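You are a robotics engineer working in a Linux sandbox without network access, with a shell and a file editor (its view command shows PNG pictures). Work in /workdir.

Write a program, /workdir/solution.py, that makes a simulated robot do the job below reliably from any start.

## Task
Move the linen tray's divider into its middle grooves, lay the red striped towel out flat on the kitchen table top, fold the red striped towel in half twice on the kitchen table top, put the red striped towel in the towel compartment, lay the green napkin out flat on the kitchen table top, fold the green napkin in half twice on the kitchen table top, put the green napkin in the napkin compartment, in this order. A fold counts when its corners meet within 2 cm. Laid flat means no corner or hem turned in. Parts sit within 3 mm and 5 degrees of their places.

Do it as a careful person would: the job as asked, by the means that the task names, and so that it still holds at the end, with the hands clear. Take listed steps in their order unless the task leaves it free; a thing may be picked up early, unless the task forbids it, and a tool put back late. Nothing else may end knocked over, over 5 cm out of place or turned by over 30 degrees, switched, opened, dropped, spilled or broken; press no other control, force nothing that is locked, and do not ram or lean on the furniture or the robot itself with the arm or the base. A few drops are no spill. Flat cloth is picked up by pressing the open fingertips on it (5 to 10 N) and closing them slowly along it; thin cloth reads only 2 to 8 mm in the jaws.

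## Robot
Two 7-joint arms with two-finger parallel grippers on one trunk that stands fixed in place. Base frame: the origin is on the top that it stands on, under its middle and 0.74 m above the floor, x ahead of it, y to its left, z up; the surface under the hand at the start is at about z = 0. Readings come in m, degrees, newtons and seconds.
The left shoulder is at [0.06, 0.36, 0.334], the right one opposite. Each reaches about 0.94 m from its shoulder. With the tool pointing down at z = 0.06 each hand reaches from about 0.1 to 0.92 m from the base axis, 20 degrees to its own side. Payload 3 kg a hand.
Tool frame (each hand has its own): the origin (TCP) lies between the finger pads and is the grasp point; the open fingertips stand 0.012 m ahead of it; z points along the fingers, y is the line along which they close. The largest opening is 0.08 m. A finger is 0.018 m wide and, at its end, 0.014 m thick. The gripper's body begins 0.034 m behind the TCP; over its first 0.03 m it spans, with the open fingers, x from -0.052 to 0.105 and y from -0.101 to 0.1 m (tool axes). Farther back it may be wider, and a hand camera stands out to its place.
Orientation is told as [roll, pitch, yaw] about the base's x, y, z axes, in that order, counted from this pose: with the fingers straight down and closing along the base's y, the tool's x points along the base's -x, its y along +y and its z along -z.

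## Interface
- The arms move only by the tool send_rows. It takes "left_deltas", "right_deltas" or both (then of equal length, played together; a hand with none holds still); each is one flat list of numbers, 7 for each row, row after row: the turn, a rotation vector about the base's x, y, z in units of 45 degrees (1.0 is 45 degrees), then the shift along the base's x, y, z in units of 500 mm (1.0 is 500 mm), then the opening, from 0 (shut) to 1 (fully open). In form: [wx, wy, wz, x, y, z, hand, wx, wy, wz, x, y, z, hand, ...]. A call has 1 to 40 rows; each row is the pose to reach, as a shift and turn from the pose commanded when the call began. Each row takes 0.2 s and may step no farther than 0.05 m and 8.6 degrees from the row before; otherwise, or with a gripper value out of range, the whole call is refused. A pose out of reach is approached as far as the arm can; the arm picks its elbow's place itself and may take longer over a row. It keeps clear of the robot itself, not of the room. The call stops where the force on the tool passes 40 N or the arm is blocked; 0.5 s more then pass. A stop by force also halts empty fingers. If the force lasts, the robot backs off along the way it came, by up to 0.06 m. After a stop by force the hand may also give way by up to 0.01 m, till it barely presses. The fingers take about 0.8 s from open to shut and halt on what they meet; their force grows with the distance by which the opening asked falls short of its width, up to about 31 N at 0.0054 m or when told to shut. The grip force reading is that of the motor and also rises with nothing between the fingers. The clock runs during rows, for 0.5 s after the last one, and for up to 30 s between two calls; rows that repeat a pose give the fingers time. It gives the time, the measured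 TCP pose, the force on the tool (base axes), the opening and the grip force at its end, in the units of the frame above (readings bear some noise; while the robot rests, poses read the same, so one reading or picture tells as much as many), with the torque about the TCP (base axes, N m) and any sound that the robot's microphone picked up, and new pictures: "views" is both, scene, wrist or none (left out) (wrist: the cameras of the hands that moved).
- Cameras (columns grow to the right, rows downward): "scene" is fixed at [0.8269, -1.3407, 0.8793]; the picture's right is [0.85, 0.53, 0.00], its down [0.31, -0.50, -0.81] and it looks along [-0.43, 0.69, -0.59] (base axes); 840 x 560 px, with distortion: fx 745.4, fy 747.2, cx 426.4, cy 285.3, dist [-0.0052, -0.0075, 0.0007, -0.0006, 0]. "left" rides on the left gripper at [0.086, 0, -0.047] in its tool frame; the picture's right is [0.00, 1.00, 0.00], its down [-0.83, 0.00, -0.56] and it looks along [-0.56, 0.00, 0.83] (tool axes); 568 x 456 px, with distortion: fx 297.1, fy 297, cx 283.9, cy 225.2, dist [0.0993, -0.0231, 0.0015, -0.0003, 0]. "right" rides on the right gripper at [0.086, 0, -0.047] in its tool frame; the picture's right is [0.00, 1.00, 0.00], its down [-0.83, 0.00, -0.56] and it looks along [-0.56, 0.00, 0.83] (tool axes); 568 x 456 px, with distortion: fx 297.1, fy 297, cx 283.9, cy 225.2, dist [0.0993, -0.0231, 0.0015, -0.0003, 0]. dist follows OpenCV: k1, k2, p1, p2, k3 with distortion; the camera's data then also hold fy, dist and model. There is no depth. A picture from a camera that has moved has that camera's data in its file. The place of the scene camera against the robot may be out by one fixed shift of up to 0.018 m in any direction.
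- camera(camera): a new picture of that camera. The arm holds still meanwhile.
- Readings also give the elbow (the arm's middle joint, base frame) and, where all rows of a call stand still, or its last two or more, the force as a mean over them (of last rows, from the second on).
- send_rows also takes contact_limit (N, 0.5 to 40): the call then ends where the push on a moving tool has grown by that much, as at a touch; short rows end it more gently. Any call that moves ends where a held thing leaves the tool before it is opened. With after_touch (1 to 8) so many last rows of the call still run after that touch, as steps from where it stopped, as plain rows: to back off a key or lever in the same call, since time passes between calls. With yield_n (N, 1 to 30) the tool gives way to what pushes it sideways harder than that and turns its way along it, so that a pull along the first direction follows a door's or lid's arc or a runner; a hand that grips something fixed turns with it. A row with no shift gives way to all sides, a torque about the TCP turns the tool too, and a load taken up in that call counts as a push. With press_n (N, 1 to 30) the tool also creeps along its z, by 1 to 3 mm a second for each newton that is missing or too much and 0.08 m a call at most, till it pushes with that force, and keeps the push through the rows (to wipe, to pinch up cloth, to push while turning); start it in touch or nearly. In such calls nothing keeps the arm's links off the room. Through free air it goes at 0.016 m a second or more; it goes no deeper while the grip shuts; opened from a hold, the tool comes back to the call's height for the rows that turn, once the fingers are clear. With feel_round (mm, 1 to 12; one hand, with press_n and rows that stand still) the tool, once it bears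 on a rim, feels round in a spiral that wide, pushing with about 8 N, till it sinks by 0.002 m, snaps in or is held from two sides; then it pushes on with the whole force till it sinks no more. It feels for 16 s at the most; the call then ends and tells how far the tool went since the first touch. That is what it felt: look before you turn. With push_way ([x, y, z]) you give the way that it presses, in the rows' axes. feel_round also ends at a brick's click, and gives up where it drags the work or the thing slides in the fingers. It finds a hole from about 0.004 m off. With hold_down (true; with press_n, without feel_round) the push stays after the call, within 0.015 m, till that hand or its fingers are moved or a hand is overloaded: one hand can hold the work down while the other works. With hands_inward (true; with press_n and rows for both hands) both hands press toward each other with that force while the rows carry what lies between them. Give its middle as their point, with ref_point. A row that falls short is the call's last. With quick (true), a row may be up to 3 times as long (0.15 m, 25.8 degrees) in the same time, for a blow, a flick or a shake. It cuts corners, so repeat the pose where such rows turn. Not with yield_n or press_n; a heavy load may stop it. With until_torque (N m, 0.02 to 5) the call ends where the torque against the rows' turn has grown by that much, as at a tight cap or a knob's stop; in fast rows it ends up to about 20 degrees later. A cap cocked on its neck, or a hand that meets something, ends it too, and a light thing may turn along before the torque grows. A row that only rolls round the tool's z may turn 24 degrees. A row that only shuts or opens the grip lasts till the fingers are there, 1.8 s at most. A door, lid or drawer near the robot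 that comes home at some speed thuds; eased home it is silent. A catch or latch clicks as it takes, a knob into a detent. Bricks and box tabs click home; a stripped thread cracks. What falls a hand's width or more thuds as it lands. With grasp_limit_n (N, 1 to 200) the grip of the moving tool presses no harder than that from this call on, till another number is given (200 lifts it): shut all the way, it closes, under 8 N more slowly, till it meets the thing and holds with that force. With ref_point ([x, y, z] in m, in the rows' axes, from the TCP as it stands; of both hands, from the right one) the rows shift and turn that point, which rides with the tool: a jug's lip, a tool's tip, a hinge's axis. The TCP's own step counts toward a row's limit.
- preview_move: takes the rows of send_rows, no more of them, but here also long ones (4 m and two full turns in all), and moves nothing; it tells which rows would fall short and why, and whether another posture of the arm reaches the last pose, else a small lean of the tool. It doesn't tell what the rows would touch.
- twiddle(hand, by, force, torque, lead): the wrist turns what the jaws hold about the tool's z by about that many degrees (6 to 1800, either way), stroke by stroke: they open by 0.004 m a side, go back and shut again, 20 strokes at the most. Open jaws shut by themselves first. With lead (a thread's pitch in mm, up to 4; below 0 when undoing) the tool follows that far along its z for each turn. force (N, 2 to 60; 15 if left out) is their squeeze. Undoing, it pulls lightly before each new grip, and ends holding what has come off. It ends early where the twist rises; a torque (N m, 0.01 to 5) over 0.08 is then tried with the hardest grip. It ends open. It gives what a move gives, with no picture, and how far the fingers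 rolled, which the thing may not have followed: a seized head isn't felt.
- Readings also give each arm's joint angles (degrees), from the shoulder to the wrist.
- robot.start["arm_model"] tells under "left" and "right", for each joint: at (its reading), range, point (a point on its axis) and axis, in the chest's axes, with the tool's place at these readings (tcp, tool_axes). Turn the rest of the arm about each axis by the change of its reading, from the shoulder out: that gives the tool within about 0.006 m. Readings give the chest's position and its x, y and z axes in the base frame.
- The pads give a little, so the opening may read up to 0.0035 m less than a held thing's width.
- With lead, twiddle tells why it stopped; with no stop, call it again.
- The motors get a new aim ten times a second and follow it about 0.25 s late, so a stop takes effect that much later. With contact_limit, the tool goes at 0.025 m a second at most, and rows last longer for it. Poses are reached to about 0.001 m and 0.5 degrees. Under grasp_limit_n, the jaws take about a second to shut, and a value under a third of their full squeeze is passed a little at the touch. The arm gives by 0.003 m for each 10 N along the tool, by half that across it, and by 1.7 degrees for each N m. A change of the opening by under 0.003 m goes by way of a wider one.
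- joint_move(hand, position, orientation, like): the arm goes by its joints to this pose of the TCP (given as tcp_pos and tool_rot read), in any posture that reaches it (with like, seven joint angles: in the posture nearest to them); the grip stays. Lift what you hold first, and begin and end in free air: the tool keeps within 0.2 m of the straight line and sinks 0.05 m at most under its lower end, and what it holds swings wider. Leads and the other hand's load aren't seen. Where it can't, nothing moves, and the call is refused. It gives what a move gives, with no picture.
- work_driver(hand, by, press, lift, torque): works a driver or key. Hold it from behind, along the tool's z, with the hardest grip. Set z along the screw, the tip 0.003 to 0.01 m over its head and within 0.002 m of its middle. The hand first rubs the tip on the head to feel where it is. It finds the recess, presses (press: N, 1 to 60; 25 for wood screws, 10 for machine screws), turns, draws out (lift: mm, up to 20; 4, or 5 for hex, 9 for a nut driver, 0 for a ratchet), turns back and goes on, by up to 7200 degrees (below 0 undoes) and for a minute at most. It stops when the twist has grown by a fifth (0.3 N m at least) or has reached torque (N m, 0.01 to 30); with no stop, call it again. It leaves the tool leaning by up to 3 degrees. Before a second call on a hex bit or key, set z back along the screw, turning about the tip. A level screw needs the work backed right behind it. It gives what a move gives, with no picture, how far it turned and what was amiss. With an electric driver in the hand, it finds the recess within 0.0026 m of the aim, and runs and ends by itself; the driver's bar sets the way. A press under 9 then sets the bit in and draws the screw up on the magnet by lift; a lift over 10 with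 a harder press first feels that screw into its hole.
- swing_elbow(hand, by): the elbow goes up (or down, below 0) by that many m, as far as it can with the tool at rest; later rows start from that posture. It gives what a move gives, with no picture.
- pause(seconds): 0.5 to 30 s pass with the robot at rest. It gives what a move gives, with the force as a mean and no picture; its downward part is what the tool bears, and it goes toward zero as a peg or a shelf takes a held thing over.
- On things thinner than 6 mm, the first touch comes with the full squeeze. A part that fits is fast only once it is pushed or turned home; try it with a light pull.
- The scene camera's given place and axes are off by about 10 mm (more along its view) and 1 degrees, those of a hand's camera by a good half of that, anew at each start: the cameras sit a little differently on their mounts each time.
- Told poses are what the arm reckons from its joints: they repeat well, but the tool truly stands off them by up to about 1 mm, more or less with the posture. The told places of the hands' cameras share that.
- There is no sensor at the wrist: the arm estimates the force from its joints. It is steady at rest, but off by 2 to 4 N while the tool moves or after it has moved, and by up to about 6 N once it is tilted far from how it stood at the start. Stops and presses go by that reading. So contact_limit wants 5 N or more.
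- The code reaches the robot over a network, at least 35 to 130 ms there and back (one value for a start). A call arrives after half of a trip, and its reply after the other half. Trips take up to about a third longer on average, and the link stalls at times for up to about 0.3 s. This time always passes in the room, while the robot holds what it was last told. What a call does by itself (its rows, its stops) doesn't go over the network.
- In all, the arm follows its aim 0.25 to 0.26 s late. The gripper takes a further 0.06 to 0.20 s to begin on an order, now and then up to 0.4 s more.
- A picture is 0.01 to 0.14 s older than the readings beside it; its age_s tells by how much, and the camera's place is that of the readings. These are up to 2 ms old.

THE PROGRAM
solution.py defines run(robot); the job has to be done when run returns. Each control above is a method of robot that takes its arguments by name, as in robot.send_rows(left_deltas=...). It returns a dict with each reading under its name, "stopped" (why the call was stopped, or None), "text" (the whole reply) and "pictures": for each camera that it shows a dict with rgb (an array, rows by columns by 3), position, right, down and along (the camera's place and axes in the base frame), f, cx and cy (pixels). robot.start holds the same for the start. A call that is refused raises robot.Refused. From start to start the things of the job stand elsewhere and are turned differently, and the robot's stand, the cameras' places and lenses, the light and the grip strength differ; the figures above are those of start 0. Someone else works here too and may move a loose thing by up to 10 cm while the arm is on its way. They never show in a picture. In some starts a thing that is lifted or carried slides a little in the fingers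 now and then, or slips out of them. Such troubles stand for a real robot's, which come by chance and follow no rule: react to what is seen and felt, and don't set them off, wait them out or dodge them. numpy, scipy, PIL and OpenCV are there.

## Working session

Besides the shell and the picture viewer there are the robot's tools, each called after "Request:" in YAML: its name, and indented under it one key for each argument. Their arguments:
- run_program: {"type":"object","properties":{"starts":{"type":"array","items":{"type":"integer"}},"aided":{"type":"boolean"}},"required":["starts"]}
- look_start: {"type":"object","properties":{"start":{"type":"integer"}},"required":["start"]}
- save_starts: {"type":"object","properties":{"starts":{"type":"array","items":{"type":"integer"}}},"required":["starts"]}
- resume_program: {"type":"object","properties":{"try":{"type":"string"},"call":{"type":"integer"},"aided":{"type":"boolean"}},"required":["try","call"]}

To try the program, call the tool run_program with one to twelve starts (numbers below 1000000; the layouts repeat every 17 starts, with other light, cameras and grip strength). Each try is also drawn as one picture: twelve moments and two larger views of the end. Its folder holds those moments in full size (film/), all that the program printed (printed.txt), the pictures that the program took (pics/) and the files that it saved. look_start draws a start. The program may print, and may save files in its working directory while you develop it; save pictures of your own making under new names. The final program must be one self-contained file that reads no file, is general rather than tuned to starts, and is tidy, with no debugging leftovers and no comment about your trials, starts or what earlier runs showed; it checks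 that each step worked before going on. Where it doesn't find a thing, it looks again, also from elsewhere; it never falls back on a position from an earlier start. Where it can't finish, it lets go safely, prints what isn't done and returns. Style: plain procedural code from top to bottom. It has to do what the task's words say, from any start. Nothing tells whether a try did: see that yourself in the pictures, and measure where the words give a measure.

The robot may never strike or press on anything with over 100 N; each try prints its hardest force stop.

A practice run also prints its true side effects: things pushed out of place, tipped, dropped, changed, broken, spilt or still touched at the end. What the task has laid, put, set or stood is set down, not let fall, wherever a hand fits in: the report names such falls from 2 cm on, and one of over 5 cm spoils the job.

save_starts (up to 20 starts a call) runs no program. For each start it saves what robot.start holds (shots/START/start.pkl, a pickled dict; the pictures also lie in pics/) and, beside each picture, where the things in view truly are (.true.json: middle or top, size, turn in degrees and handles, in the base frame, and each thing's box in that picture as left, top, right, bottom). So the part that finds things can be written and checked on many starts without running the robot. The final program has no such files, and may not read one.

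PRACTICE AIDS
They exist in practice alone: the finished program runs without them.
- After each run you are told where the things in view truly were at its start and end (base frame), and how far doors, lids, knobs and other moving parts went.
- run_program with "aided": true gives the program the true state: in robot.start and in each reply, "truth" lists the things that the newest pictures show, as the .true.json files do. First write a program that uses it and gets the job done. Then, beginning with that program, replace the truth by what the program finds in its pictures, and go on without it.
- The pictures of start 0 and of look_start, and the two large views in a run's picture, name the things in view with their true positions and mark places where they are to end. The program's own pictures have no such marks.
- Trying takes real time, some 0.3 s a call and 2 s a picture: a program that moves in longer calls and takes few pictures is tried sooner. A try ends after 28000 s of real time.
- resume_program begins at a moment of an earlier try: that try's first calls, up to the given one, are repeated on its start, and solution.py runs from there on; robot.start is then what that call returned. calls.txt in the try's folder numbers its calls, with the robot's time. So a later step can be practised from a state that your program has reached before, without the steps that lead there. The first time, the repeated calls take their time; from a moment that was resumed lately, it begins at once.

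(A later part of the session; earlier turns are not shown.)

```bash
cd /workdir; for s in 3 9; do echo "=== $s"; sed -n '/label 1/,$p' runs/006_start$s/log.txt | sed 's/array//g; s/np.float64//g' | tr -s ' ' | cut -c1-250 | grep -v '^ \[' | grep -v 'changed by' | head -64; done
```

```text
=== 3
[74s 32.2 c23] label 1 155 26 0.8567 0.1025
[83s 39.0 c25] elbow L [0.46, 0.64, 0.3] [0, 0, -60] F[-1, -1, 0] w0.0798 g0 q[14, -12, -48, 132, -11, 55, -86]
[85s 39.0 c26] RECT [[0.4649, -0.8599], [0.5385, -0.9014], [0.564, -0.6491], [0.4755, -0.6074]] [0.0227, 0.0064, 0.0175, 0.0206] 0.0203 0.2532 0.0912 0.0212 (([[ 0.48 , -0.727, 0.001],
[85s 39.0 c26] hems [((6.2), [0.56, -0.89], [0.5, -0.61]), ((8.7), [0.56, -0.89], [0.47, -0.64]), ((9.9), [0.56, -0.89], [0.5, -0.61])] (([[ 0.48 , -0.727, 0.001],
[85s 39.0 c26] edge spot 1.1281 [0.5402, -0.6633, 0.014] -49.5649 [[0.48, -0.727, 0.001], [0.501, -0.607, 0.001], [0.464, -0.699, 0.024], [0.555, -0.888, 0.003]]
[89s 41.1 c28] still there 0.9795 0.0
[121s 46.2 c31] pressed R [0.541, -0.663, 0.016] [0, 0, -49] F[0, 0, 8] w0.0017 g39 q[-31, 35, 0, 120, 0, 24, 17]
[124s 47.0 c32] PINCH ok R [0.541, -0.663, 0.016] [0, 0, -49] F[-2, 1, 9] w0.0017 g38 q[-31, 35, 0, 120, 0, 23, 16]
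[214s 59.1 c37] HANG 0.398 R [0.478, 0.219, 0.559] [-2, -19, 60] F[0, 0, 2] w0.0017 g38 q[24, 25, 44, 62, -21, 78, 3] [[0.484, 0.158, 0.252], [0.467, 0.246, 0.483], [0.476, 0.262, 0.353], [0.523, 0.26, 0.182]]
[257s 66.5 c42] TIP 0.0021 [0.5291, 0.2637, 0.2819] [0.5254, 0.2628, 0.2948] [[0.504, 0.182, 0.34], [0.471, 0.255, 0.576], [0.494, 0.251, 0.442], [0.527, 0.265, 0.277]] R [0.478, 0.218, 0.648] [-3, -33, 61] F[0, 0, 2] w0.0017 g38 q[19, 20, 48, 63, -2
[282s 70.5 c45] air L [0.526, 0.258, 0.3] [-4, -84, -80] F[1, -1, 0] w0.0798 g0 q[86, -29, -95, 139, 63, 66, -135] [[0.504, 0.183, 0.34], [0.471, 0.257, 0.577], [0.494, 0.251, 0.441], [0.525, 0.26, 0.278]]
[289s 72.0 c46] AIR ok L [0.526, 0.257, 0.3] [0, -85, -85] F[1, -1, 0] w0.0017 g23 q[87, -30, -95, 139, 63, 66, -136]
[289s 72.0 c46] SPAN 0.353 0.8052
[317s 76.2 c48] taut from 0.313 L [0.478, 0.414, 0.32] [0, 0, -90] F[0, -1, 0] w0.0017 g24 q[24, -24, -30, 142, -14, 60, -85] R [0.478, 0.101, 0.321] [0, 0, 90] F[0, 0, 2] w0.0017 g38 q[3, 19, 49, 102, -16, 65, -31]
[342s 81.2 c49] TAUT 0.4107 3.5008 L [0.477, 0.514, 0.32] [0, 0, -90] F[0, -5, 0] w0.0017 g23 q[20, -21, -38, 138, -15, 60, -98] R [0.477, 0.104, 0.321] [0, 0, 90] F[0, 3, 2] w0.0017 g38 q[3, 19, 49, 102, -16, 65, -31]
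[412s 93.4 c56] hems [((3.9), [0.24, 0.16], [0.48, 0.28]), ((5.4), [0.45, 0.24], [0.44, 0.52]), ((11.1), [0.24, 0.16], [0.48, 0.28])] (([[0.487, 0.275, 0.001],
[428s 100.6 c61] still there 0.9447 0.0
[430s 100.6 c62] still there 1.0 0.0
[462s 110.4 c65] pressed R [0.255, 0.177, 0.014] [0, 0, 27] F[-1, 0, 8] w0.0017 g38 q[42, 40, 25, 118, -35, 28, 67]
[465s 111.2 c66] PINCH ok R [0.255, 0.177, 0.014] [0, 0, 27] F[-1, 0, 8] w0.0017 g38 q[42, 40, 25, 118, -35, 28, 67]
[481s 115.3 c68] pressed L [0.46, 0.28, 0.014] [0, 0, -153] F[-1, 0, 7] w0.0011 g37 q[137, -33, -139, 144, -68, 22, -93]
[484s 116.0 c69] PINCH ok L [0.46, 0.28, 0.014] [0, 0, -152] F[0, 0, 3] w0.0011 g38 q[136, -34, -137, 144, -70, 23, -90]
[503s 120.9 c72] taut from 0.2143 L [0.478, 0.442, 0.36] [0, 0, -89] F[0, -1, 0] w0.0011 g37 q[46, -36, -50, 136, -28, 71, -76] R [0.479, 0.227, 0.36] [0, 0, 89] F[0, 0, 1] w0.0017 g38 q[26, 39, 44, 66, -26, 83, -23]
[520s 125.8 c73] TAUT 0.3098 3.2992 L [0.478, 0.539, 0.36] [0, 0, -90] F[0, -4, 1] w0.0011 g38 q[44, -36, -58, 131, -31, 72, -87] R [0.477, 0.23, 0.361] [0, 0, 89] F[0, 2, 2] w0.0017 g38 q[27, 40, 44, 66, -26, 83, -23]
[535s 129.0 c75] hung (([[ 0.653, 0.146, -0.143],
[553s 132.8 c78] laid L [0.298, 0.486, 0.019] [-5, -2, -90] F[0, -2, 1] w0.0011 g38 q[92, -21, -140, 164, -74, 16, -65] R [0.299, 0.182, 0.019] [0, 0, 89] F[-1, 0, 2] w0.0017 g38 q[31, 45, 33, 112, -43, 35, 4] (([[0.523, 0.14 , 0.001],
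[569s 143.0 c83] elbow L [0.543, 0.301, 0.352] [0, 34, -6] F[0, -3, 1] w0.0801 g0 q[45, 14, -43, 99, 6, 104, -6]
[570s 143.0 c84] RECT [[0.2822, 0.1811], [0.5308, 0.1462], [0.5789, 0.4617], [0.2841, 0.4832]] [0.003, 0.0049, 0.0075, 0.0005] 0.0217 0.3106 0.2733 0.085 (([[0.524, 0.14 , 0.001],
[570s 143.0 c84] hems [((0.9), [0.52, 0.14], [0.57, 0.46]), ((2.7), [0.29, 0.15], [0.28, 0.48]), ((5.5), [0.31, 0.16], [0.28, 0.48])] (([[0.524, 0.14 , 0.001],
[575s 147.3 c86] still there 1.0 0.0
[576s 147.3 c87] still there 1.0 0.0
[587s 152.5 c90] pressed R [0.518, 0.164, 0.014] [0, 0, 81] F[-1, 0, 8] w0.0 g25 q[22, 58, 31, 87, -38, 45, -11]
[589s 153.2 c91] PINCH MISS R [0.518, 0.164, 0.014] [0, 0, 81] F[-1, 0, 8] w0.0 g25 q[22, 58, 32, 86, -38, 46, -12]
[604s 157.7 c93] pressed L [0.559, 0.442, 0.014] [0, 0, -98] F[0, -1, 7] w0.0 g30 q[18, 33, -22, 131, 36, 21, -133]
[608s 158.5 c94] PINCH MISS L [0.559, 0.442, 0.014] [0, 0, -98] F[0, -1, 7] w0.0 g30 q[18, 33, -22, 131, 36, 20, -134]
[608s 158.5 c94] TROUBLE a pinch missed L [0.559, 0.442, 0.014] [0, 0, -98] F[0, -1, 7] w0.0 g30 q[18, 33, -22, 131, 36, 20, -134] R [0.518, 0.164, 0.014] [0, 0, 81] F[-2, 0, 7] w0.0 g25 q[22, 58, 32, 86, -38, 46, -12]
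[628s 167.9 c99] elbow L [0.525, 0.311, 0.352] [0, 34, -6] F[0, -1, 1] w0.0801 g0 q[46, 10, -43, 103, 4, 103, -5]
[629s 167.9 c100] RECT [[0.2759, 0.1839], [0.5394, 0.1429], [0.5865, 0.4606], [0.2966, 0.4898]] [0.001, 0.0059, 0.0076, 0.0005] 0.0176 0.3139 0.2791 0.0885 (([[0.533, 0.141, 0.001],
[629s 167.9 c100] hems [((1.3), [0.53, 0.14], [0.58, 0.46]), ((2.8), [0.27, 0.16], [0.29, 0.49]), ((9.3), [0.53, 0.14], [0.58, 0.46])] (([[0.533, 0.141, 0.001],
[634s 172.3 c102] still there 1.0 0.0
[635s 172.3 c103] still there 1.0 0.0
[648s 178.7 c106] pressed R [0.528, 0.166, 0.014] [0, 0, 82] F[-1, -1, 8] w0.0 g28 q[22, 59, 32, 84, -38, 46, -13]
[651s 179.5 c107] PINCH MISS R [0.528, 0.166, 0.014] [0, 0, 82] F[0, 0, 8] w0.0 g27 q[22, 60, 32, 83, -38, 48, -13]
[678s 188.2 c109] pressed L [0.567, 0.442, 0.014] [0, 0, -97] F[-2, -2, 8] w0.0 g30 q[21, 35, -25, 129, 39, 22, -135]
[681s 188.9 c110] PINCH MISS L [0.567, 0.442, 0.014] [0, 0, -97] F[-1, -1, 8] w0.0 g30 q[21, 35, -25, 129, 39, 23, -135]
[681s 188.9 c110] TROUBLE a pinch missed L [0.567, 0.442, 0.014] [0, 0, -97] F[-1, -1, 8] w0.0 g30 q[21, 35, -25, 129, 39, 23, -135] R [0.528, 0.166, 0.014] [0, 0, 82] F[0, -1, 7] w0.0 g28 q[22, 60, 32, 83, -38, 47, -13]
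[692s 192.4 c112] Traceback (most recent call last):
 File "solution.py", line 1338, in run
 do_cloth(D['cloth'])
 ~~~~~~~~^^^^^^^^^^^^
 File "solution.py", line 1310, in do_cloth
 shape = lay_out(cloth)
 File "solution.py", line 1201, in lay_out
 raise Trouble(f'the {cloth} could not be laid flat')
<run_path>.Trouble: the napkin could not be laid flat

=== 9
[75s 33.5 c23] label 1 154 26 0.8409 0.0926
[84s 40.2 c25] elbow L [0.46, 0.64, 0.3] [0, 0, -60] F[0, 0, 0] w0.0797 g0 q[11, -11, -45, 132, -10, 55, -87]
[85s 40.2 c26] RECT [[0.4536, -0.8176], [0.5257, -0.9013], [0.5201, -0.6178], [0.4324, -0.6262]] [0.0143, 0.0143, 0.0251, 0.0221] 0.0168 0.238 0.0993 0.0176 (([[ 0.449, -0.729, 0.001],
[85s 40.2 c26] hems [((5.2), [0.54, -0.89], [0.48, -0.6]), ((8.8), [0.51, -0.89], [0.48, -0.6]), ((10.1), [0.51, -0.89], [0.48, -0.6])] (([[ 0.449, -0.729, 0.001],
[85s 40.2 c26] edge spot 1.5724 [0.51, -0.6651, 0.014] -50.1239 [[0.449, -0.729, 0.001], [0.48, -0.606, 0.001], [0.431, -0.697, 0.022], [0.529, -0.884, 0.001]]
[90s 42.5 c28] still there 0.9543 0.0031
[165s 52.7 c31] pressed R [0.51, -0.665, 0.016] [0, 0, -49] F[0, 2, 8] w0.0067 g3 q[-31, 33, -2, 125, 4, 20, 12]
[178s 54.2 c33] RESHUT 0 R [0.511, -0.665, 0.016] [0, 0, -50] F[-1, 3, 7] w0.0065 g3 q[-30, 33, -2, 126, 3, 20, 13]
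[188s 55.2 c34] RESHUT 1 R [0.51, -0.665, 0.016] [0, 0, -49] F[0, 3, 8] w0.0065 g3 q[-31, 33, -2, 125, 3, 21, 13]
[208s 57.5 c35] RESHUT 2 R [0.51, -0.666, 0.016] [0, 0, -50] F[-1, 1, 6] w0.0019 g22 q[-31, 33, -2, 125, 3, 21, 13]
[208s 57.5 c35] PINCH ok R [0.51, -0.666, 0.016] [0, 0, -50] F[-1, 1, 6] w0.0019 g22 q[-31, 33, -2, 125, 3, 21, 13]
[290s 70.4 c40] HANG 0.394 R [0.476, 0.22, 0.558] [-1, -20, 60] F[-1, 1, 0] w0.0022 g23 q[23, 25, 44, 64, -20, 77, 3] [[0.457, 0.195, 0.258], [0.448, 0.208, 0.489], [0.529, 0.234, 0.357], [0.493, 0.258, 0.186]]
[320s 76.4 c45] TIP 0.0045 [0.5092, 0.2484, 0.2828] [0.5115, 0.2434, 0.2976] [[0.468, 0.207, 0.342], [0.456, 0.218, 0.571], [0.524, 0.259, 0.446], [0.508, 0.255, 0.28]] R [0.476, 0.22, 0.644] [-4, -33, 61] F[0, 0, 0] w0.0022 g23 q[21, 19, 45, 63, -19
[346s 81.9 c48] air L [0.513, 0.237, 0.3] [0, -85, -85] F[0, -2, -2] w0.0797 g0 q[48, 4, -59, 140, 84, 93, -143] [[0.467, 0.207, 0.341], [0.456, 0.218, 0.571], [0.524, 0.259, 0.446], [0.507, 0.254, 0.28]]
[353s 83.5 c49] AIR ok L [0.513, 0.237, 0.3] [2, -84, -87] F[1, -1, -2] w0.0019 g23 q[48, 3, -59, 141, 84, 91, -143]
[353s 83.5 c49] SPAN 0.3459 0.7889
[374s 87.6 c51] taut from 0.3059 L [0.476, 0.406, 0.32] [0, 0, -89] F[1, 0, -1] w0.0019 g23 q[19, -23, -24, 142, -10, 59, -87] R [0.476, 0.1, 0.32] [0, 0, 89] F[0, 2, 0] w0.0022 g23 q[6, 17, 46, 103, -13, 64, -32]
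[396s 92.7 c52] TAUT 0.4019 4.2976 L [0.477, 0.505, 0.321] [0, 0, -90] F[0, -4, -1] w0.0019 g22 q[15, -20, -32, 139, -13, 59, -98] R [0.475, 0.104, 0.321] [0, 0, 90] F[0, 6, 0] w0.0022 g23 q[6, 18, 46, 102, -13, 64, -32]
[455s 104.9 c59] hems [((1.0), [0.49, 0.24], [0.44, 0.52]), ((9.0), [0.49, 0.24], [0.44, 0.52])] (([[0.491, 0.238, 0.001],
[469s 109.0 c61] still there 1.0 0.0
[488s 114.8 c64] pressed R [0.47, 0.257, 0.013] [0, 0, 100] F[-1, 2, 7] w0.0022 g23 q[34, 66, 32, 70, -37, 53, -27]
[491s 115.5 c65] PINCH ok R [0.47, 0.257, 0.013] [0, 0, 100] F[-1, 2, 6] w0.0022 g23 q[34, 66, 32, 70, -37, 53, -27]
[510s 120.2 c68] taut from 0.2312 L [0.476, 0.451, 0.36] [0, 0, -89] F[0, 0, -1] w0.0019 g22 q[7, -23, -17, 137, -8, 65, -95] R [0.476, 0.219, 0.36] [0, 0, 90] F[-1, 2, 0] w0.0022 g23 q[26, 36, 41, 70, -24, 81, -24]
[521s 123.3 c69] TAUT 0.2803 2.4981 L [0.476, 0.501, 0.359] [0, 0, -89] F[0, -2, -1] w0.0019 g24 q[5, -21, -22, 135, -8, 64, -101] R [0.475, 0.221, 0.361] [0, 0, 90] F[0, 5, 0] w0.0019 g23 q[26, 37, 41, 69, -24, 81, -24]
[537s 126.4 c71] hung (([[ 0.66 , 0.177, 0.064],
[558s 131.1 c74] laid L [0.296, 0.472, 0.019] [-7, -3, -90] F[0, 0, 0] w0.0019 g23 q[-11, 12, -5, 170, 27, 4, -135] R [0.296, 0.198, 0.02] [0, 0, 89] F[-1, 3, 2] w0.0019 g23 q[35, 45, 30, 110, -39, 34, 2] (([[0.297, 0.176, 0.008],
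[572s 138.6 c79] RECT [[0.2979, 0.1744], [0.5917, 0.2199], [0.5157, 0.5316], [0.2652, 0.4724]] [0.0007, 0.0091, 0.0031, 0.0076] 0.0167 0.3103 0.2773 0.0869 (([[0.308, 0.176, 0.008],
[572s 138.6 c79] hems [((1.1), [0.59, 0.22], [0.51, 0.54]), ((2.3), [0.29, 0.17], [0.25, 0.47]), ((9.1), [0.59, 0.22], [0.51, 0.54])] (([[0.308, 0.176, 0.008],
[579s 143.8 c81] still there 1.0 0.0
[580s 143.8 c82] still there 1.0 0.0
[595s 150.0 c85] pressed R [0.566, 0.242, 0.014] [0, -12, 103] F[-2, 2, 8] w0.0022 g24 q[28, 72, 33, 61, -29, 47, -45]
[598s 150.8 c86] PINCH ok R [0.567, 0.242, 0.014] [0, -11, 103] F[-3, 1, 9] w0.0022 g23 q[28, 73, 33, 60, -29, 48, -46]
[631s 160.1 c88] pressed L [0.503, 0.512, 0.014] [0, 0, -76] F[-2, 0, 7] w0.0067 g4 q[-7, 27, -8, 140, 16, 13, -108]
[637s 161.7 c90] RESHUT 0 L [0.503, 0.512, 0.014] [0, 0, -76] F[-3, -1, 11] w0.0067 g4 q[-7, 27, -8, 140, 16, 12, -108]
[640s 162.6 c91] RESHUT 1 L [0.503, 0.512, 0.014] [0, 0, -76] F[-2, -2, 10] w0.0067 g3 q[-8, 27, -8, 139, 17, 13, -108]
[646s 164.7 c92] RESHUT 2 L [0.504, 0.513, 0.014] [0, 0, -77] F[0, 0, 9] w0.0019 g23 q[-8, 27, -8, 139, 16, 13, -108]
[646s 164.7 c92] PINCH ok L [0.504, 0.513, 0.014] [0, 0, -77] F[0, 0, 9] w0.0019 g23 q[-8, 27, -8, 139, 16, 13, -108]
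[665s 169.2 c95] taut from 0.255 L [0.476, 0.463, 0.361] [0, 0, -90] F[0, 0, 0] w0.0019 g23 q[1, -22, -13, 137, -5, 64, -99] R [0.476, 0.208, 0.361] [0, 0, 90] F[1, 2, 0] w0.0022 g23 q[28, 32, 36, 74, -19, 78, -26]
[673s 171.8 c96] TAUT 0.2907 4.2991 L [0.476, 0.501, 0.361] [0, 0, -90] F[1, -4, -1] w0.0019 g23 q[0, -20, -16, 135, -6, 64, -103] R [0.475, 0.211, 0.361] [0, 0, 90] F[0, 6, 1] w0.0022 g23 q[28, 32, 36, 74, -19, 78, -26]
[686s 174.9 c98] hung (([[ 0.645, 0.163, -0.204],
[706s 178.8 c101] laid L [0.296, 0.477, 0.019] [-7, -3, -89] F[0, 0, 0] w0.0019 g23 q[-17, 12, -2, 170, 21, 4, -131] R [0.296, 0.192, 0.02] [0, 0, 89] F[-2, 4, 1] w0.0022 g22 q[40, 43, 25, 112, -33, 32, -1] (([[0.558, 0.148, 0.001],
[720s 186.9 c106] RECT [[0.2773, 0.1738], [0.5534, 0.1499], [0.5854, 0.4694], [0.2943, 0.4897]] [0.0052, 0.0022, 0.0036, 0.0023] 0.0067 0.3187 0.2845 0.0911 (([[0.558, 0.149, 0.001],
[720s 186.9 c106] hems [((1.0), [0.56, 0.15], [0.58, 0.47]), ((1.6), [0.28, 0.17], [0.29, 0.49]), ((9.0), [0.56, 0.15], [0.58, 0.47])] (([[0.558, 0.149, 0.001],
[727s 191.9 c108] still there 1.0 0.0
[728s 191.9 c109] still there 1.0 0.0
[743s 198.0 c112] pressed R [0.543, 0.173, 0.013] [0, 0, 85] F[-2, 1, 8] w0.0022 g23 q[29, 59, 23, 79, -27, 46, -23]
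[746s 198.8 c113] PINCH ok R [0.543, 0.173, 0.013] [0, 0, 84] F[-2, 1, 8] w0.0022 g23 q[29, 59, 23, 79, -27, 46, -23]
[766s 203.9 c115] pressed L [0.569, 0.453, 0.014] [0, 0, -95] F[0, 0, 7] w0.0022 g23 q[-9, 31, -1, 131, 1, 17, -106]
[770s 204.7 c116] PINCH ok L [0.569, 0.453, 0.014] [0, 0, -95] F[0, 0, 7] w0.0022 g23 q[-9, 31, 0, 131, 1, 17, -106]
[788s 209.2 c119] taut from 0.255 L [0.476, 0.463, 0.361] [0, 0, -90] F[0, -2, -1] w0.0022 g23 q[-10, -21, -3, 137, -1, 64, -103] R [0.476, 0.208, 0.36] [0, 0, 90] F[-1, 2, 0] w0.0022 g23 q[30, 32, 33, 74, -17, 78, -27]
[795s 211.7 c120] TAUT 0.2893 2.3985 L [0.476, 0.5, 0.36] [0, 0, -90] F[0, -3, -1] w0.0022 g23 q[-11, -20, -6, 135, -2, 64, -106] R [0.475, 0.21, 0.361] [0, 0, 90] F[-1, 4, 0] w0.0022 g23 q[30, 32, 33, 73, -17, 78, -27]
[807s 214.9 c122] hung (([[ 0.66 , 0.173, 0.064],
[828s 219.0 c125] laid L [0.296, 0.477, 0.019] [-7, -3, -89] F[0, 0, -1] w0.0022 g23 q[-23, 12, -1, 171, 1, 4, -116] R [0.296, 0.194, 0.019] [0, 0, 89] F[0, 3, 1] w0.0019 g23 q[42, 42, 23, 111, -30, 32, -2] (([[0.297, 0.172, 0.006],
[832s 221.3 c127] Traceback (most recent call last):
 File "solution.py", line 1338, in run
 do_cloth(D['cloth'])
 ~~~~~~~~^^^^^^^^^^^^
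 File "solution.py", line 1310, in do_cloth
 shape = lay_out(cloth)
 File "solution.py", line 1201, in lay_out
 raise Trouble(f'the {cloth} could not be laid flat')
<run_path>.Trouble: the napkin could not be laid flat
```

```bash
cd /workdir && wc -l src/*.py && cat src/a_motion.py
```

```text
  256 src/a_motion.py
  299 src/b_vision.py
  131 src/c_room.py
  232 src/d_hands.py
  304 src/e_spread.py
  118 src/f_fold.py
   32 src/z_dev.py
 1372 total
"""Set the linen tray's divider, then lay out, fold twice and put away the towel and the napkin.

Lengths are in metres and angles in degrees, in the robot's base frame.
"""
import cv2
import numpy as np
from scipy.optimize import least_squares
from scipy.spatial.transform import Rotation

HANDS = ('left', 'right')
OTHER = {'left': 'right', 'right': 'left'}
SIDE = {'left': 1, 'right': -1}
SHOULDER = {'left': np.array([0.06, 0.36]), 'right': np.array([0.06, -0.36])}
SHOULDER_Z = 0.334
FINGERS_DOWN = np.diag([-1.0, 1.0, -1.0])
CAMERA_IN_TOOL = np.array([0.086, 0.0, -0.047])
CAMERA_SLANT = 34
BODY = np.array([(x, y, -0.034) for x in (-0.052, 0, 0.052) for y in np.linspace(-0.101, 0.101, 9)]
                + [(x, y, -0.034) for x in (0.08, 0.105) for y in (-0.035, 0, 0.035)])
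WIDE = 0.08
UP = np.array([0.0, 0.0, 1.0])

S = {}  # the robot, its latest readings and what has been measured in the room


class Trouble(Exception):
    """A step did not work."""


# ---------------------------------------------------------------- geometry

def unit(v):
    return np.asarray(v, float) / max(np.linalg.norm(v), 1e-9)


def gap(a, b):
    return float(np.linalg.norm(np.asarray(a, float) - b))


def heading(v):
    return float(np.degrees(np.arctan2(v[1], v[0])))


def toward(degrees):
    return np.array([np.cos(np.radians(degrees)), np.sin(np.radians(degrees))])


def across(v):
    return np.array([-v[1], v[0]])


def wrap(angle, period=360):
    return (angle + period / 2) % period - period / 2


def at(xy, z):
    return np.array([xy[0], xy[1], z], float)


def leaning(direction, degrees):
    """The lean that swings the fingers from straight down toward a direction."""
    return -across(toward(direction)) * np.radians(degrees)


def tool_axes(yaw, lean):
    turn = Rotation.from_rotvec([lean[0], lean[1], 0]) * Rotation.from_euler('z', yaw, degrees=True)
    return turn.as_matrix() @ FINGERS_DOWN


def bearing(hand, p):
    return heading(np.asarray(p[:2]) - SHOULDER[hand])


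def radius(hand, p):
    return gap(p[:2], SHOULDER[hand])


def reaches(hand, p, lean):
    """Whether the wrist is neither too far from the shoulder nor too near."""
    fingers = tool_axes(0, lean)[:, 2]
    wrist = p - 0.21 * fingers
    s = fingers[:2] @ toward(bearing(hand, wrist))
    out, up = radius(hand, wrist) - 0.088 * np.sqrt(1 - s * s), wrist[2] - 0.088 * s - SHOULDER_Z
    return np.hypot(out, up) <= 0.685 and out >= np.interp(p[2], [0.02, 0.15, 0.3], [0.198, 0.255, 0.28])


def headroom(p, yaw, lean):
    """How far the gripper's body stays over the table, the tray's rim and the divider."""
    body = p + BODY @ tool_axes(yaw, lean).T
    along = (body[:, :2] - S['tray']['middle']) @ S['tray']['along']
    under = np.where(over_tray(body, 0.006), np.where(np.abs(along) < 0.055, DIVIDER_TOP, TRAY_RIM), 0)
    return float(np.min(body[:, 2] - under))


def least_lean(hand, p, yaw):
    """The least lean with which the arm reaches a place and the gripper's body clears the tray."""
    leans = (leaning(bearing(hand, p), degrees) for degrees in sorted(range(-44, 86, 2), key=abs))
    lean = next((lean for lean in leans if reaches(hand, p, lean)), np.zeros(2))
    if p[2] > 0.08:
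        return lean
    leans = (lean + leaning(-90 if p[1] > S['tray']['middle'][1] else 90, degrees) for degrees in range(0, 33, 2))
    return max(leans, key=lambda lean: min(headroom(p, yaw, lean), 0.005))


def easy_yaw(hand, p, yaw, period=360):
    """The equivalent yaw nearest to the middle of the wrist's range."""
    middle = bearing(hand, p) - 45 * SIDE[hand]
    return middle + wrap(yaw - middle, period)


# ---------------------------------------------------------------- motion

def call(control, **arguments):
    try:
        reply = getattr(S['robot'], control)(**arguments)
    except S['robot'].Refused as refusal:
        raise Trouble(f'{control} was refused: {refusal}')
    S['now'].update({k: v for k, v in reply.items() if k != 'pictures'})
    dev_call(reply)
    return reply


def tcp(hand):
    return np.array(S['now'][hand + '_tcp_pos'], float)


def axes(hand):
    return Rotation.from_euler('xyz', S['now'][hand + '_tool_rot'], degrees=True).as_matrix() @ FINGERS_DOWN


def jaws(hand):
    return S['now'][hand + '_gripper_width']


def squeeze(hand):
    return S['now'][hand + '_grasp_force']


def holding(hand):
    return S['aim'][hand][2] == 0 and jaws(hand) > 0.0004


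def read_aim(hand, near_yaw, opening):
    """Take the measured orientation as the commanded one."""
    lean = Rotation.align_vectors([axes(hand)[:, 2]], [-UP])[0]
    yaw = heading((lean.inv().as_matrix() @ axes(hand) @ FINGERS_DOWN)[:, 0])
    S['aim'][hand] = (near_yaw + wrap(yaw - near_yaw), lean.as_rotvec()[:2], opening)


def way(p=None, yaw=None, opening=None, lean=None):
    """A waypoint. What is left out stays as it is; with a new place, the lean is that needed to reach it."""
    return p, yaw, lean, opening


def viewpoint(camera, yaw, slant):
    """The waypoint that puts a hand's camera at a place, looking so far up from straight down."""
    lean = leaning(yaw, slant - CAMERA_SLANT)
    return way(np.array(camera, float) - tool_axes(yaw, lean) @ CAMERA_IN_TOOL, yaw, WIDE, lean)


def here(hand, opening=None):
    yaw, lean, aimed = S['aim'][hand]
    return tcp(hand), yaw, lean, aimed if opening is None else opening


def between(a, b, share):
    return tuple(x + share * (y - x) for x, y in zip(a, b))


def turn_between(a, b):
    return np.degrees(Rotation.from_matrix(tool_axes(*a[1:3]) @ tool_axes(*b[1:3]).T).magnitude())


def plan(ways, step, ease):
    """Rows through the waypoints of one hand or both. With ease, they start and end gently over so many rows."""
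    nodes = {}
    for hand, points in ways.items():
        nodes[hand] = [here(hand)]
        for p, yaw, lean, opening in points:
            if p is not None:
                p = np.array(p, float)
                lean = least_lean(hand, p, nodes[hand][-1][1] if yaw is None else yaw) if lean is None else np.array(lean, float)
            nodes[hand].append(tuple(old if new is None else new for old, new in zip(nodes[hand][-1], (p, yaw, lean, opening))))
    legs = []
    for k in range(len(points)):
        rows = 1e-3
        for path in nodes.values():
            parts = [between(path[k], path[k + 1], share) for share in np.linspace(0, 1, 7)]
            turn = 6 * max(turn_between(a, b) for a, b in zip(parts, parts[1:]))
            rows = max(rows, gap(path[k][0], path[k + 1][0]) / step, turn / 8.0)
        legs.append(rows if ease else np.ceil(rows))
    ends = np.r_[0, np.cumsum(legs)]
    count = int(np.ceil(ends[-1] + ease))
    pace = np.minimum(np.minimum(np.arange(count), np.arange(count)[::-1]) + 0.5, max(ease, 0.5))
    places = np.interp(np.cumsum(pace) / pace.sum() * ends[-1], ends, np.arange(len(ends)))
    leg = np.minimum(places.astype(int), len(legs) - 1)
    return {hand: [between(path[k], path[k + 1], s - k) for k, s in zip(leg, places)] for hand, path in nodes.items()}


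def deltas(hand, rows):
    flat = []
    for p, yaw, lean, opening in rows:
        turn = Rotation.from_matrix(tool_axes(yaw, lean) @ axes(hand).T).as_rotvec(degrees=True)
        flat += [*(turn / 45), *((p - tcp(hand)) / 0.5), np.clip(opening / WIDE, 0, 1)]
    return [float(x) for x in flat]


def play(rows, **options):
    """Send rows; returns why they ended early, or None."""
    for first in range(0, len(next(iter(rows.values()))), 40):
        part = {hand: rows[hand][first:first + 40] for hand in rows}
        reply = call('send_rows', **{hand + '_deltas': deltas(hand, part[hand]) for hand in part}, **options)
        why = reply['stopped'] or ('out of reach' if 'out of reach' in reply['text'] else None)
        for hand in part:
            S['aim'][hand] = part[hand][-1][1:]
            if why:
                row = min(part[hand], key=lambda r: gap(r[0], tcp(hand)) + 0.1 * np.linalg.norm(tool_axes(*r[1:3]) - axes(hand)))
                read_aim(hand, row[1], row[3])
        if why:
            log('   !!', why[:110], [l for l in reply['text'].split('\n') if 'out of reach' in l], *[st(h) for h in rows])
            return why
    return None


def raise_elbow(hand, beyond=0):
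    if abs(S['now'][hand + '_joint angles'][2]) >= beyond:
        try:
            call('swing_elbow', hand=hand, by=0.3)
        except Trouble:
            pass
        log('elbow', st(hand))


def move(step=0.045, ease=0, **ways):
    """Take one hand or both through their waypoints, given as left=[...] and right=[...]."""
    rows = plan(ways, step, ease)
    why = play(rows)
    if why == 'out of reach':
        for hand in rows:
            raise_elbow(hand, 10)
        done = min(range(len(rows[hand])), key=lambda k: sum(gap(rows[h][k][0], tcp(h)) + 0.002 * turn_between(rows[h][k], here(h)) for h in rows))
        why = play(plan({h: rows[h][done:][::-3][::-1] for h in rows}, step, 0))
    if why and ('left the tool' in why or any(gap(rows[h][-1][0], tcp(h)) > 0.012 for h in rows)):
        raise Trouble(why)


def go(hand, *points, **options):
    move(**{hand: points}, **options)


def grip(hands, opening):
    return play({hand: [here(hand, opening)] for hand in hands})


def rest(seconds):
    call('pause', seconds=seconds)
```

```bash
cd /workdir && cat src/b_vision.py
```

```text
# ---------------------------------------------------------------- cameras

MM = 0.001


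def remount(pic, fix):
    """The picture with its camera's place corrected by a turn and a shift in the camera's own axes."""
    return {**pic, 'axes': Rotation.from_rotvec(fix[:3]).as_matrix() @ pic['axes'],
            'position': pic['position'] + fix[3:] @ pic['axes']}


def picture(hand, tag=''):
    raw = call('camera', camera=hand)['pictures'][hand]
    pic = {'rgb': np.ascontiguousarray(raw['rgb']), 'hand': hand, 'opening': jaws(hand), 'tool': (tcp(hand), axes(hand)),
           'position': np.array(raw['position'], float),
           'axes': np.array([raw['right'], raw['down'], raw['along']], float),
           'lens': np.array([[raw['f'], 0, raw['cx']], [0, raw.get('fy', raw['f']), raw['cy']], [0, 0, 1]], float),
           'dist': np.array(raw.get('dist', np.zeros(5)), float)}
    pic = remount(pic, S['mount'][hand])
    dev_save(pic, tag)
    return pic


def pixels(pic, points):
    q = (np.asarray(points, float) - pic['position']) @ pic['axes'].T
    depth = np.maximum(q[..., 2], 1e-3)
    x, y = q[..., 0] / depth, q[..., 1] / depth
    k1, k2, p1, p2, k3 = pic['dist']
    r2 = x * x + y * y
    swell = 1 + r2 * (k1 + r2 * (k2 + r2 * k3))
    u = pic['lens'][0, 0] * (x * swell + 2 * p1 * x * y + p2 * (r2 + 2 * x * x)) + pic['lens'][0, 2]
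    v = pic['lens'][1, 1] * (y * swell + p1 * (r2 + 2 * y * y) + 2 * p2 * x * y) + pic['lens'][1, 2]
    return np.where((r2 < 2.2)[..., None], np.stack([u, v], -1), -99.0)


def on_table(pic, uv):
    flat = cv2.undistortPoints(np.asarray(uv, float).reshape(-1, 1, 2), pic['lens'], pic['dist']).reshape(-1, 2)
    rays = np.c_[flat, np.ones(len(flat))] @ pic['axes']
    return (pic['position'] - rays * (pic['position'][2] / rays[:, 2:]))[:, :2]


def clear_of_fingers(pic):
    """The pixels that the hand's own fingers do not cover."""
    clear = np.ones(pic['rgb'].shape[:2], np.uint8)
    clear[:2] = clear[-2:] = clear[:, :2] = clear[:, -2:] = 0
    origin, turn = pic['tool']
    for side in (-1, 1):
        finger = np.array([(x, side * (pic['opening'] / 2 + y), z) for x in (-0.01, 0.01)
                           for y, z in ((-0.002, 0.0125), (0.014, 0.0125), (-0.001, -0.016), (0.012, -0.033), (0.023, -0.02), (0.027, -0.027))])
        uv = pixels(pic, origin + finger @ turn.T)
        cv2.fillConvexPoly(clear, cv2.convexHull(uv[uv[:, 1] > 0].astype(np.int32)), 0)
    return clear


def redraw(pic, points):
    """The colours that the picture shows at a grid of points, and which of them it shows."""
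    uv = pixels(pic, points).astype(np.float32)
    rgb = cv2.remap(pic['rgb'], uv, None, cv2.INTER_LINEAR).astype(np.float32)
    return rgb, cv2.remap(clear_of_fingers(pic), uv, None, cv2.INTER_NEAREST) > 0


def grid(box, z):
    """Points a millimetre apart in a level box (x from, x to, y from, y to): rows along x, columns along y."""
    x, y = np.meshgrid(np.arange(box[0], box[1], MM), np.arange(box[2], box[3], MM), indexing='ij')
    return np.stack([x, y, np.full_like(x, z)], -1)


def blur(image, sigma):
    return cv2.GaussianBlur(image.astype(np.float32), (0, 0), sigma)


def morph(mask, operation, size):
    disc = cv2.getStructuringElement(cv2.MORPH_ELLIPSE, (2 * size + 1, 2 * size + 1))
    return cv2.morphologyEx(mask.astype(np.uint8), operation, disc) > 0


def colours(rgb, sigma=0.9):
    """Hue in degrees, saturation and brightness."""
    rgb = blur(rgb, sigma)
    r, g, b = rgb[..., 0], rgb[..., 1], rgb[..., 2]
    bright = np.maximum(np.maximum(r, g), b)
    hue = np.degrees(np.arctan2(np.sqrt(3) * (g - b), 2 * r - g - b))
    return hue, (bright - np.minimum(np.minimum(r, g), b)) / (bright + 1), bright


def wooden(pic, rgb):
    hue, saturation, bright = colours(rgb, 1.5)
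    wood_hue, wood_saturation = S['wood'][pic['hand']]
    return (np.abs(hue - wood_hue + 1) < 5.5) & (saturation > wood_saturation - 0.17) & (bright > 25)


def learn_wood(pic, box):
    rgb, seen = redraw(pic, grid(box, 0))
    hue, saturation, _ = colours(rgb, 1.5)
    S['wood'][pic['hand']] = float(np.median(hue[seen])), float(np.median(saturation[seen]))


def grain(pic, box):
    rgb, seen = redraw(pic, grid(box, 0))
    light = np.log(rgb[..., 0] + rgb[..., 1] + 8)
    bare = morph(morph(wooden(pic, rgb), cv2.MORPH_CLOSE, 2) & seen, cv2.MORPH_ERODE, 5)
    return np.clip(blur(light, 1) - blur(light, 4), -0.06, 0.06), bare


def grain_matches(one, two, box, reach):
    """Where patches of the table's grain lie in two views, and how firmly each is fixed in each direction."""
    (first, bare_first), (second, bare_second) = one, two
    half, rim = 24, 24 + reach
    matches = []
    for i in range(rim, first.shape[0] - rim, 20):
        for j in range(rim, first.shape[1] - rim, 20):
            patch = np.s_[i - half:i + half + 1, j - half:j + half + 1]
            if not (bare_first[patch].all() and bare_second[patch].all()):
                continue
            fit = cv2.matchTemplate(second[i - rim:i + rim + 1, j - rim:j + rim + 1], first[patch], cv2.TM_CCOEFF_NORMED)
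            a, b = np.unravel_index(np.argmax(fit), fit.shape)
            if fit[a, b] < 0.6 or not (0 < a < 2 * reach and 0 < b < 2 * reach):
                continue
            n = fit[a - 1:a + 2, b - 1:b + 2]
            skew = (n[0, 0] + n[2, 2] - n[0, 2] - n[2, 0]) / 4
            peak = -np.array([[n[0, 1] + n[2, 1] - 2 * n[1, 1], skew], [skew, n[1, 0] + n[1, 2] - 2 * n[1, 1]]])
            firmness, directions = np.linalg.eigh(peak)
            if firmness[0] > 1e-3:
                shift = np.clip(np.linalg.solve(peak, [(n[2, 1] - n[0, 1]) / 2, (n[1, 2] - n[1, 0]) / 2]), -1, 1)
                p = np.array([box[0] + i * MM, box[2] + j * MM])
                matches.append((at(p, 0), at(p + (shift + [a - reach, b - reach]) * MM, 0),
                                (directions * np.sqrt(firmness / firmness[1])).T))
    return matches


def mount_error(pics, box):
    """The correction of a hand camera's place that makes its views of the table's grain agree."""
    fix = np.zeros(6)
    for reach in (20, 5):
        fixed = [remount(pic, fix) for pic in pics]
        grains = [grain(pic, box) for pic in fixed]
        pairs = []
        for a in range(len(pics)):
            for b in range(a):
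                matches = grain_matches(grains[a], grains[b], box, reach)
                if matches:
                    p, q, weight = map(np.array, zip(*matches))
                    pairs.append((pics[a], pixels(fixed[a], p), pics[b], pixels(fixed[b], q), weight))
        for scale in (4.0, 1.0, 0.4):
            fix = least_squares(disagreement, fix, args=(pairs,), loss='cauchy', f_scale=scale, x_scale=0.005).x
    log('mount', np.degrees(fix[:3]), fix[3:], [len(p[1]) for p in pairs], np.median(np.abs(disagreement(fix, pairs))))
    return fix


def disagreement(fix, pairs):
    gaps = [np.einsum('nij,nj->ni', weight, on_table(remount(one, fix), u) - on_table(remount(two, fix), v)).ravel()
            for one, u, two, v, weight in pairs]
    return np.concatenate(gaps + [0.04 * fix]) / MM


# ---------------------------------------------------------------- seeing cloth

def dyed(pic, cloth, hue, saturation, bright):
    """Where the cloth's own colour shows."""
    wood_hue = S['wood'][pic['hand']][0]
    vivid = saturation * bright > 5
    if cloth == 'towel':
        return vivid & (hue < wood_hue - 12) & (hue > -35) & (saturation > 0.2)
    return vivid & (hue > wood_hue + 24) & (hue < 165) & (saturation > 0.12)


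def over_table(p, margin=0.0):
    table = S['table']
    return (p[..., 0] < table['front'] - margin) & (p[..., 1] < table['left'] - margin) & (p[..., 1] > table['right'] + margin)


def see_cloth(pic, cloth, box, z=0.002):
    """The outline of the cloth as it lies in the box, or None."""
    points = grid(box, z)
    rgb, seen = redraw(pic, points)
    hue, saturation, bright = colours(rgb)
    colour = morph(seen & over_table(points, -0.08) & dyed(pic, cloth, hue, saturation, bright), cv2.MORPH_OPEN, 1)
    mask = colour
    if cloth == 'towel':
        stripes = seen & over_table(points, 0.003) & ~over_tray(points, 0.004) & morph(colour, cv2.MORPH_DILATE, 15)
        stripes &= (saturation < S['wood'][pic['hand']][1] - 0.2) & (bright > 45)
        mask = colour | morph(stripes, cv2.MORPH_OPEN, 1)
    mask = morph(mask, cv2.MORPH_CLOSE, 4)
    contours = cv2.findContours(mask.astype(np.uint8), cv2.RETR_EXTERNAL, cv2.CHAIN_APPROX_NONE)[0]
    contour = max(contours, key=cv2.contourArea, default=None)
    if contour is None or cv2.contourArea(contour) < 400:
        return None
    mask = cv2.drawContours(np.zeros(mask.shape, np.uint8), [contour], -1, 1, -1) > 0
    cells = contour[:, 0, ::-1]
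    unseen = morph(np.pad(~seen, 1, constant_values=True), cv2.MORPH_DILATE, 5)[1:-1, 1:-1]
    shape = {'box': box, 'mask': mask, 'colour': colour, 'area': mask.sum() * MM * MM, 'middle': points[mask].mean(0)[:2],
             'cut': unseen[cells[:, 0], cells[:, 1]].any(), 'unseen': unseen, 'outline': evenly(cells * MM + [box[0], box[2]])}
    shape['corners'] = corners_of(shape)
    return shape


def evenly(loop):
    """A closed line, counterclockwise, with its points a millimetre apart."""
    if np.sum(loop[:, 0] * np.roll(loop[:, 1], -1) - loop[:, 1] * np.roll(loop[:, 0], -1)) < 0:
        loop = loop[::-1]
    loop = (np.roll(loop, 1, 0) + loop + np.roll(loop, -1, 0)) / 3
    loop = np.r_[loop, loop[:1]]
    run = np.r_[0, np.cumsum(np.linalg.norm(np.diff(loop, axis=0), axis=1))]
    marks = np.arange(0, run[-1], MM)
    return np.c_[np.interp(marks, run, loop[:, 0]), np.interp(marks, run, loop[:, 1])]


def lookup(shape, layer, p):
    cell = np.round((np.asarray(p) - [shape['box'][0], shape['box'][2]]) / MM).astype(int)
    return layer[np.clip(cell[..., 0], 0, layer.shape[0] - 1), np.clip(cell[..., 1], 0, layer.shape[1] - 1)]


def line_through(points):
    """A point of the best line, its direction from the first point to the last, and the points' scatter about it."""
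    middle = points.mean(0)
    direction = np.linalg.svd(points - middle, full_matrices=False)[2][0]
    direction *= np.sign(direction @ (points[-1] - points[0])) or 1
    return middle, direction, float(np.std((points - middle) @ across(direction)))


def crossing(p, d, q, e):
    sine = across(e) @ d
    return p + d * (across(e) @ (q - p)) / sine if abs(sine) > 0.05 else (p + q) / 2


def corners_of(shape):
    """The outline's jutting corners: place, the directions of both edges, angle, and how far from clean each is."""
    line = shape['outline']
    count = len(line)
    back, ahead = np.roll(line, 22, 0) - line, np.roll(line, -22, 0) - line
    angle = np.degrees(np.arctan2(back[:, 1], back[:, 0]) - np.arctan2(ahead[:, 1], ahead[:, 0])) % 360
    corners = []
    for k in np.flatnonzero(angle < 135):
        if np.argmin(angle[np.arange(k - 15, k + 16) % count]) != 15 or lookup(shape, shape['unseen'], line[k]):
            continue
        p, d, rough_back = line_through(line[(k - np.arange(7, 40)) % count])
        q, e, rough_ahead = line_through(line[(k + np.arange(7, 40)) % count])
        point = crossing(p, d, q, e)
        blunt = np.linalg.norm(line - point, axis=1).min()
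        opening = (heading(d) - heading(e)) % 360
        corners.append({'at': point if blunt < 0.008 else line[k], 'index': k, 'back': d, 'ahead': e, 'angle': opening,
                        'flaw': abs(opening - 90) / 25 + blunt / 0.012 + (rough_back + rough_ahead) / 0.004})
    return corners


def rectangle_of(shape):
    """The four corners of the outline's rectangle (near right, far right, far left, near left) and how well it fits."""
    line = shape['outline']
    quad = cv2.boxPoints(cv2.minAreaRect((line / MM).astype(np.float32))).astype(float) * MM
    quad = quad[np.argsort([wrap(heading(p - quad.mean(0))) for p in quad])]
    sides = []
    for a, b in zip(quad, np.roll(quad, -1, 0)):
        along, inward = (line - a) @ unit(b - a), (line - a) @ across(unit(b - a))
        near = line[(inward < 0.03) & (along > 0.15 * gap(a, b)) & (along < 0.85 * gap(a, b))]
        sides.append(line_through(near)[:2] if len(near) > 10 else (a, unit(b - a)))
    quad = np.array([crossing(*sides[k - 1], *sides[k]) for k in range(4)])
    missing = [np.linalg.norm(line - p, axis=1).min() for p in quad]
    inside = [cv2.pointPolygonTest((quad / MM).astype(np.float32), tuple(p / MM), True) * MM for p in line[::4]]
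    return {'quad': quad, 'missing': np.array(missing), 'stray': float(np.abs(inside).max()),
            'depth': (gap(quad[0], quad[1]) + gap(quad[2], quad[3])) / 2,
            'length': (gap(quad[1], quad[2]) + gap(quad[3], quad[0])) / 2}


def stripe_directions(shape):
    """The direction in which the towel's stripes run at each place of its outline's box."""
    inner = morph(shape['mask'], cv2.MORPH_ERODE, 6)
    dx, dy = np.gradient(blur(shape['colour'], 2.0))
    return np.degrees(np.arctan2(blur(2 * dx * dy * inner, 12), blur((dx * dx - dy * dy) * inner, 12))) / 2 + 90


def hanging_tips(pic, cloth, top):
    """The low points of a cloth that hangs from top, lowest first: each as its tip and the middle just above it."""
    sideways = at(across(unit(top[:2] - pic['position'][:2])), 0)
    z, offset = np.meshgrid(np.arange(top[2] - 0.08, 0, -MM), np.arange(-0.17, 0.17, MM), indexing='ij')
    points = at(top, 0) + offset[..., None] * sideways + z[..., None] * UP
    rgb, seen = redraw(pic, points)
    mask = morph(seen & dyed(pic, cloth, *colours(rgb, 1.2)), cv2.MORPH_OPEN, 1)
    count, labels = cv2.connectedComponents(morph(mask, cv2.MORPH_DILATE, 10 if cloth == 'towel' else 4).astype(np.uint8))
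    sizes = np.bincount(labels[mask], minlength=count)
    if sizes.max() < 1200:
        return []
    mask &= labels == np.argmax(sizes)
    low = np.where(mask.any(0), mask.shape[0] - 1 - np.argmax(mask[::-1], 0), -1)
    tips = []
    for j in np.argsort(-low, kind='stable'):
        if low[j] > low.max() - 70 and low[j] == low[max(j - 14, 0):j + 15].max() and all(abs(j - k) > 14 for k, _, _ in tips):
            tip = points[low[j], j]
            near = mask & (np.linalg.norm(points - tip, axis=2) < 0.032)
            tips.append((j, tip, points[near].mean(0)))
    return [tip[1:] for tip in tips]


def meeting(eye, p, other_eye, q):
    """Where the sight lines to two points pass nearest to each other, and how near."""
    d, e = unit(p - eye), unit(q - other_eye)
    s, t = np.linalg.lstsq(np.c_[d, -e], other_eye - eye, rcond=None)[0]
    return (eye + s * d + other_eye + t * e) / 2, gap(eye + s * d, other_eye + t * e)
```

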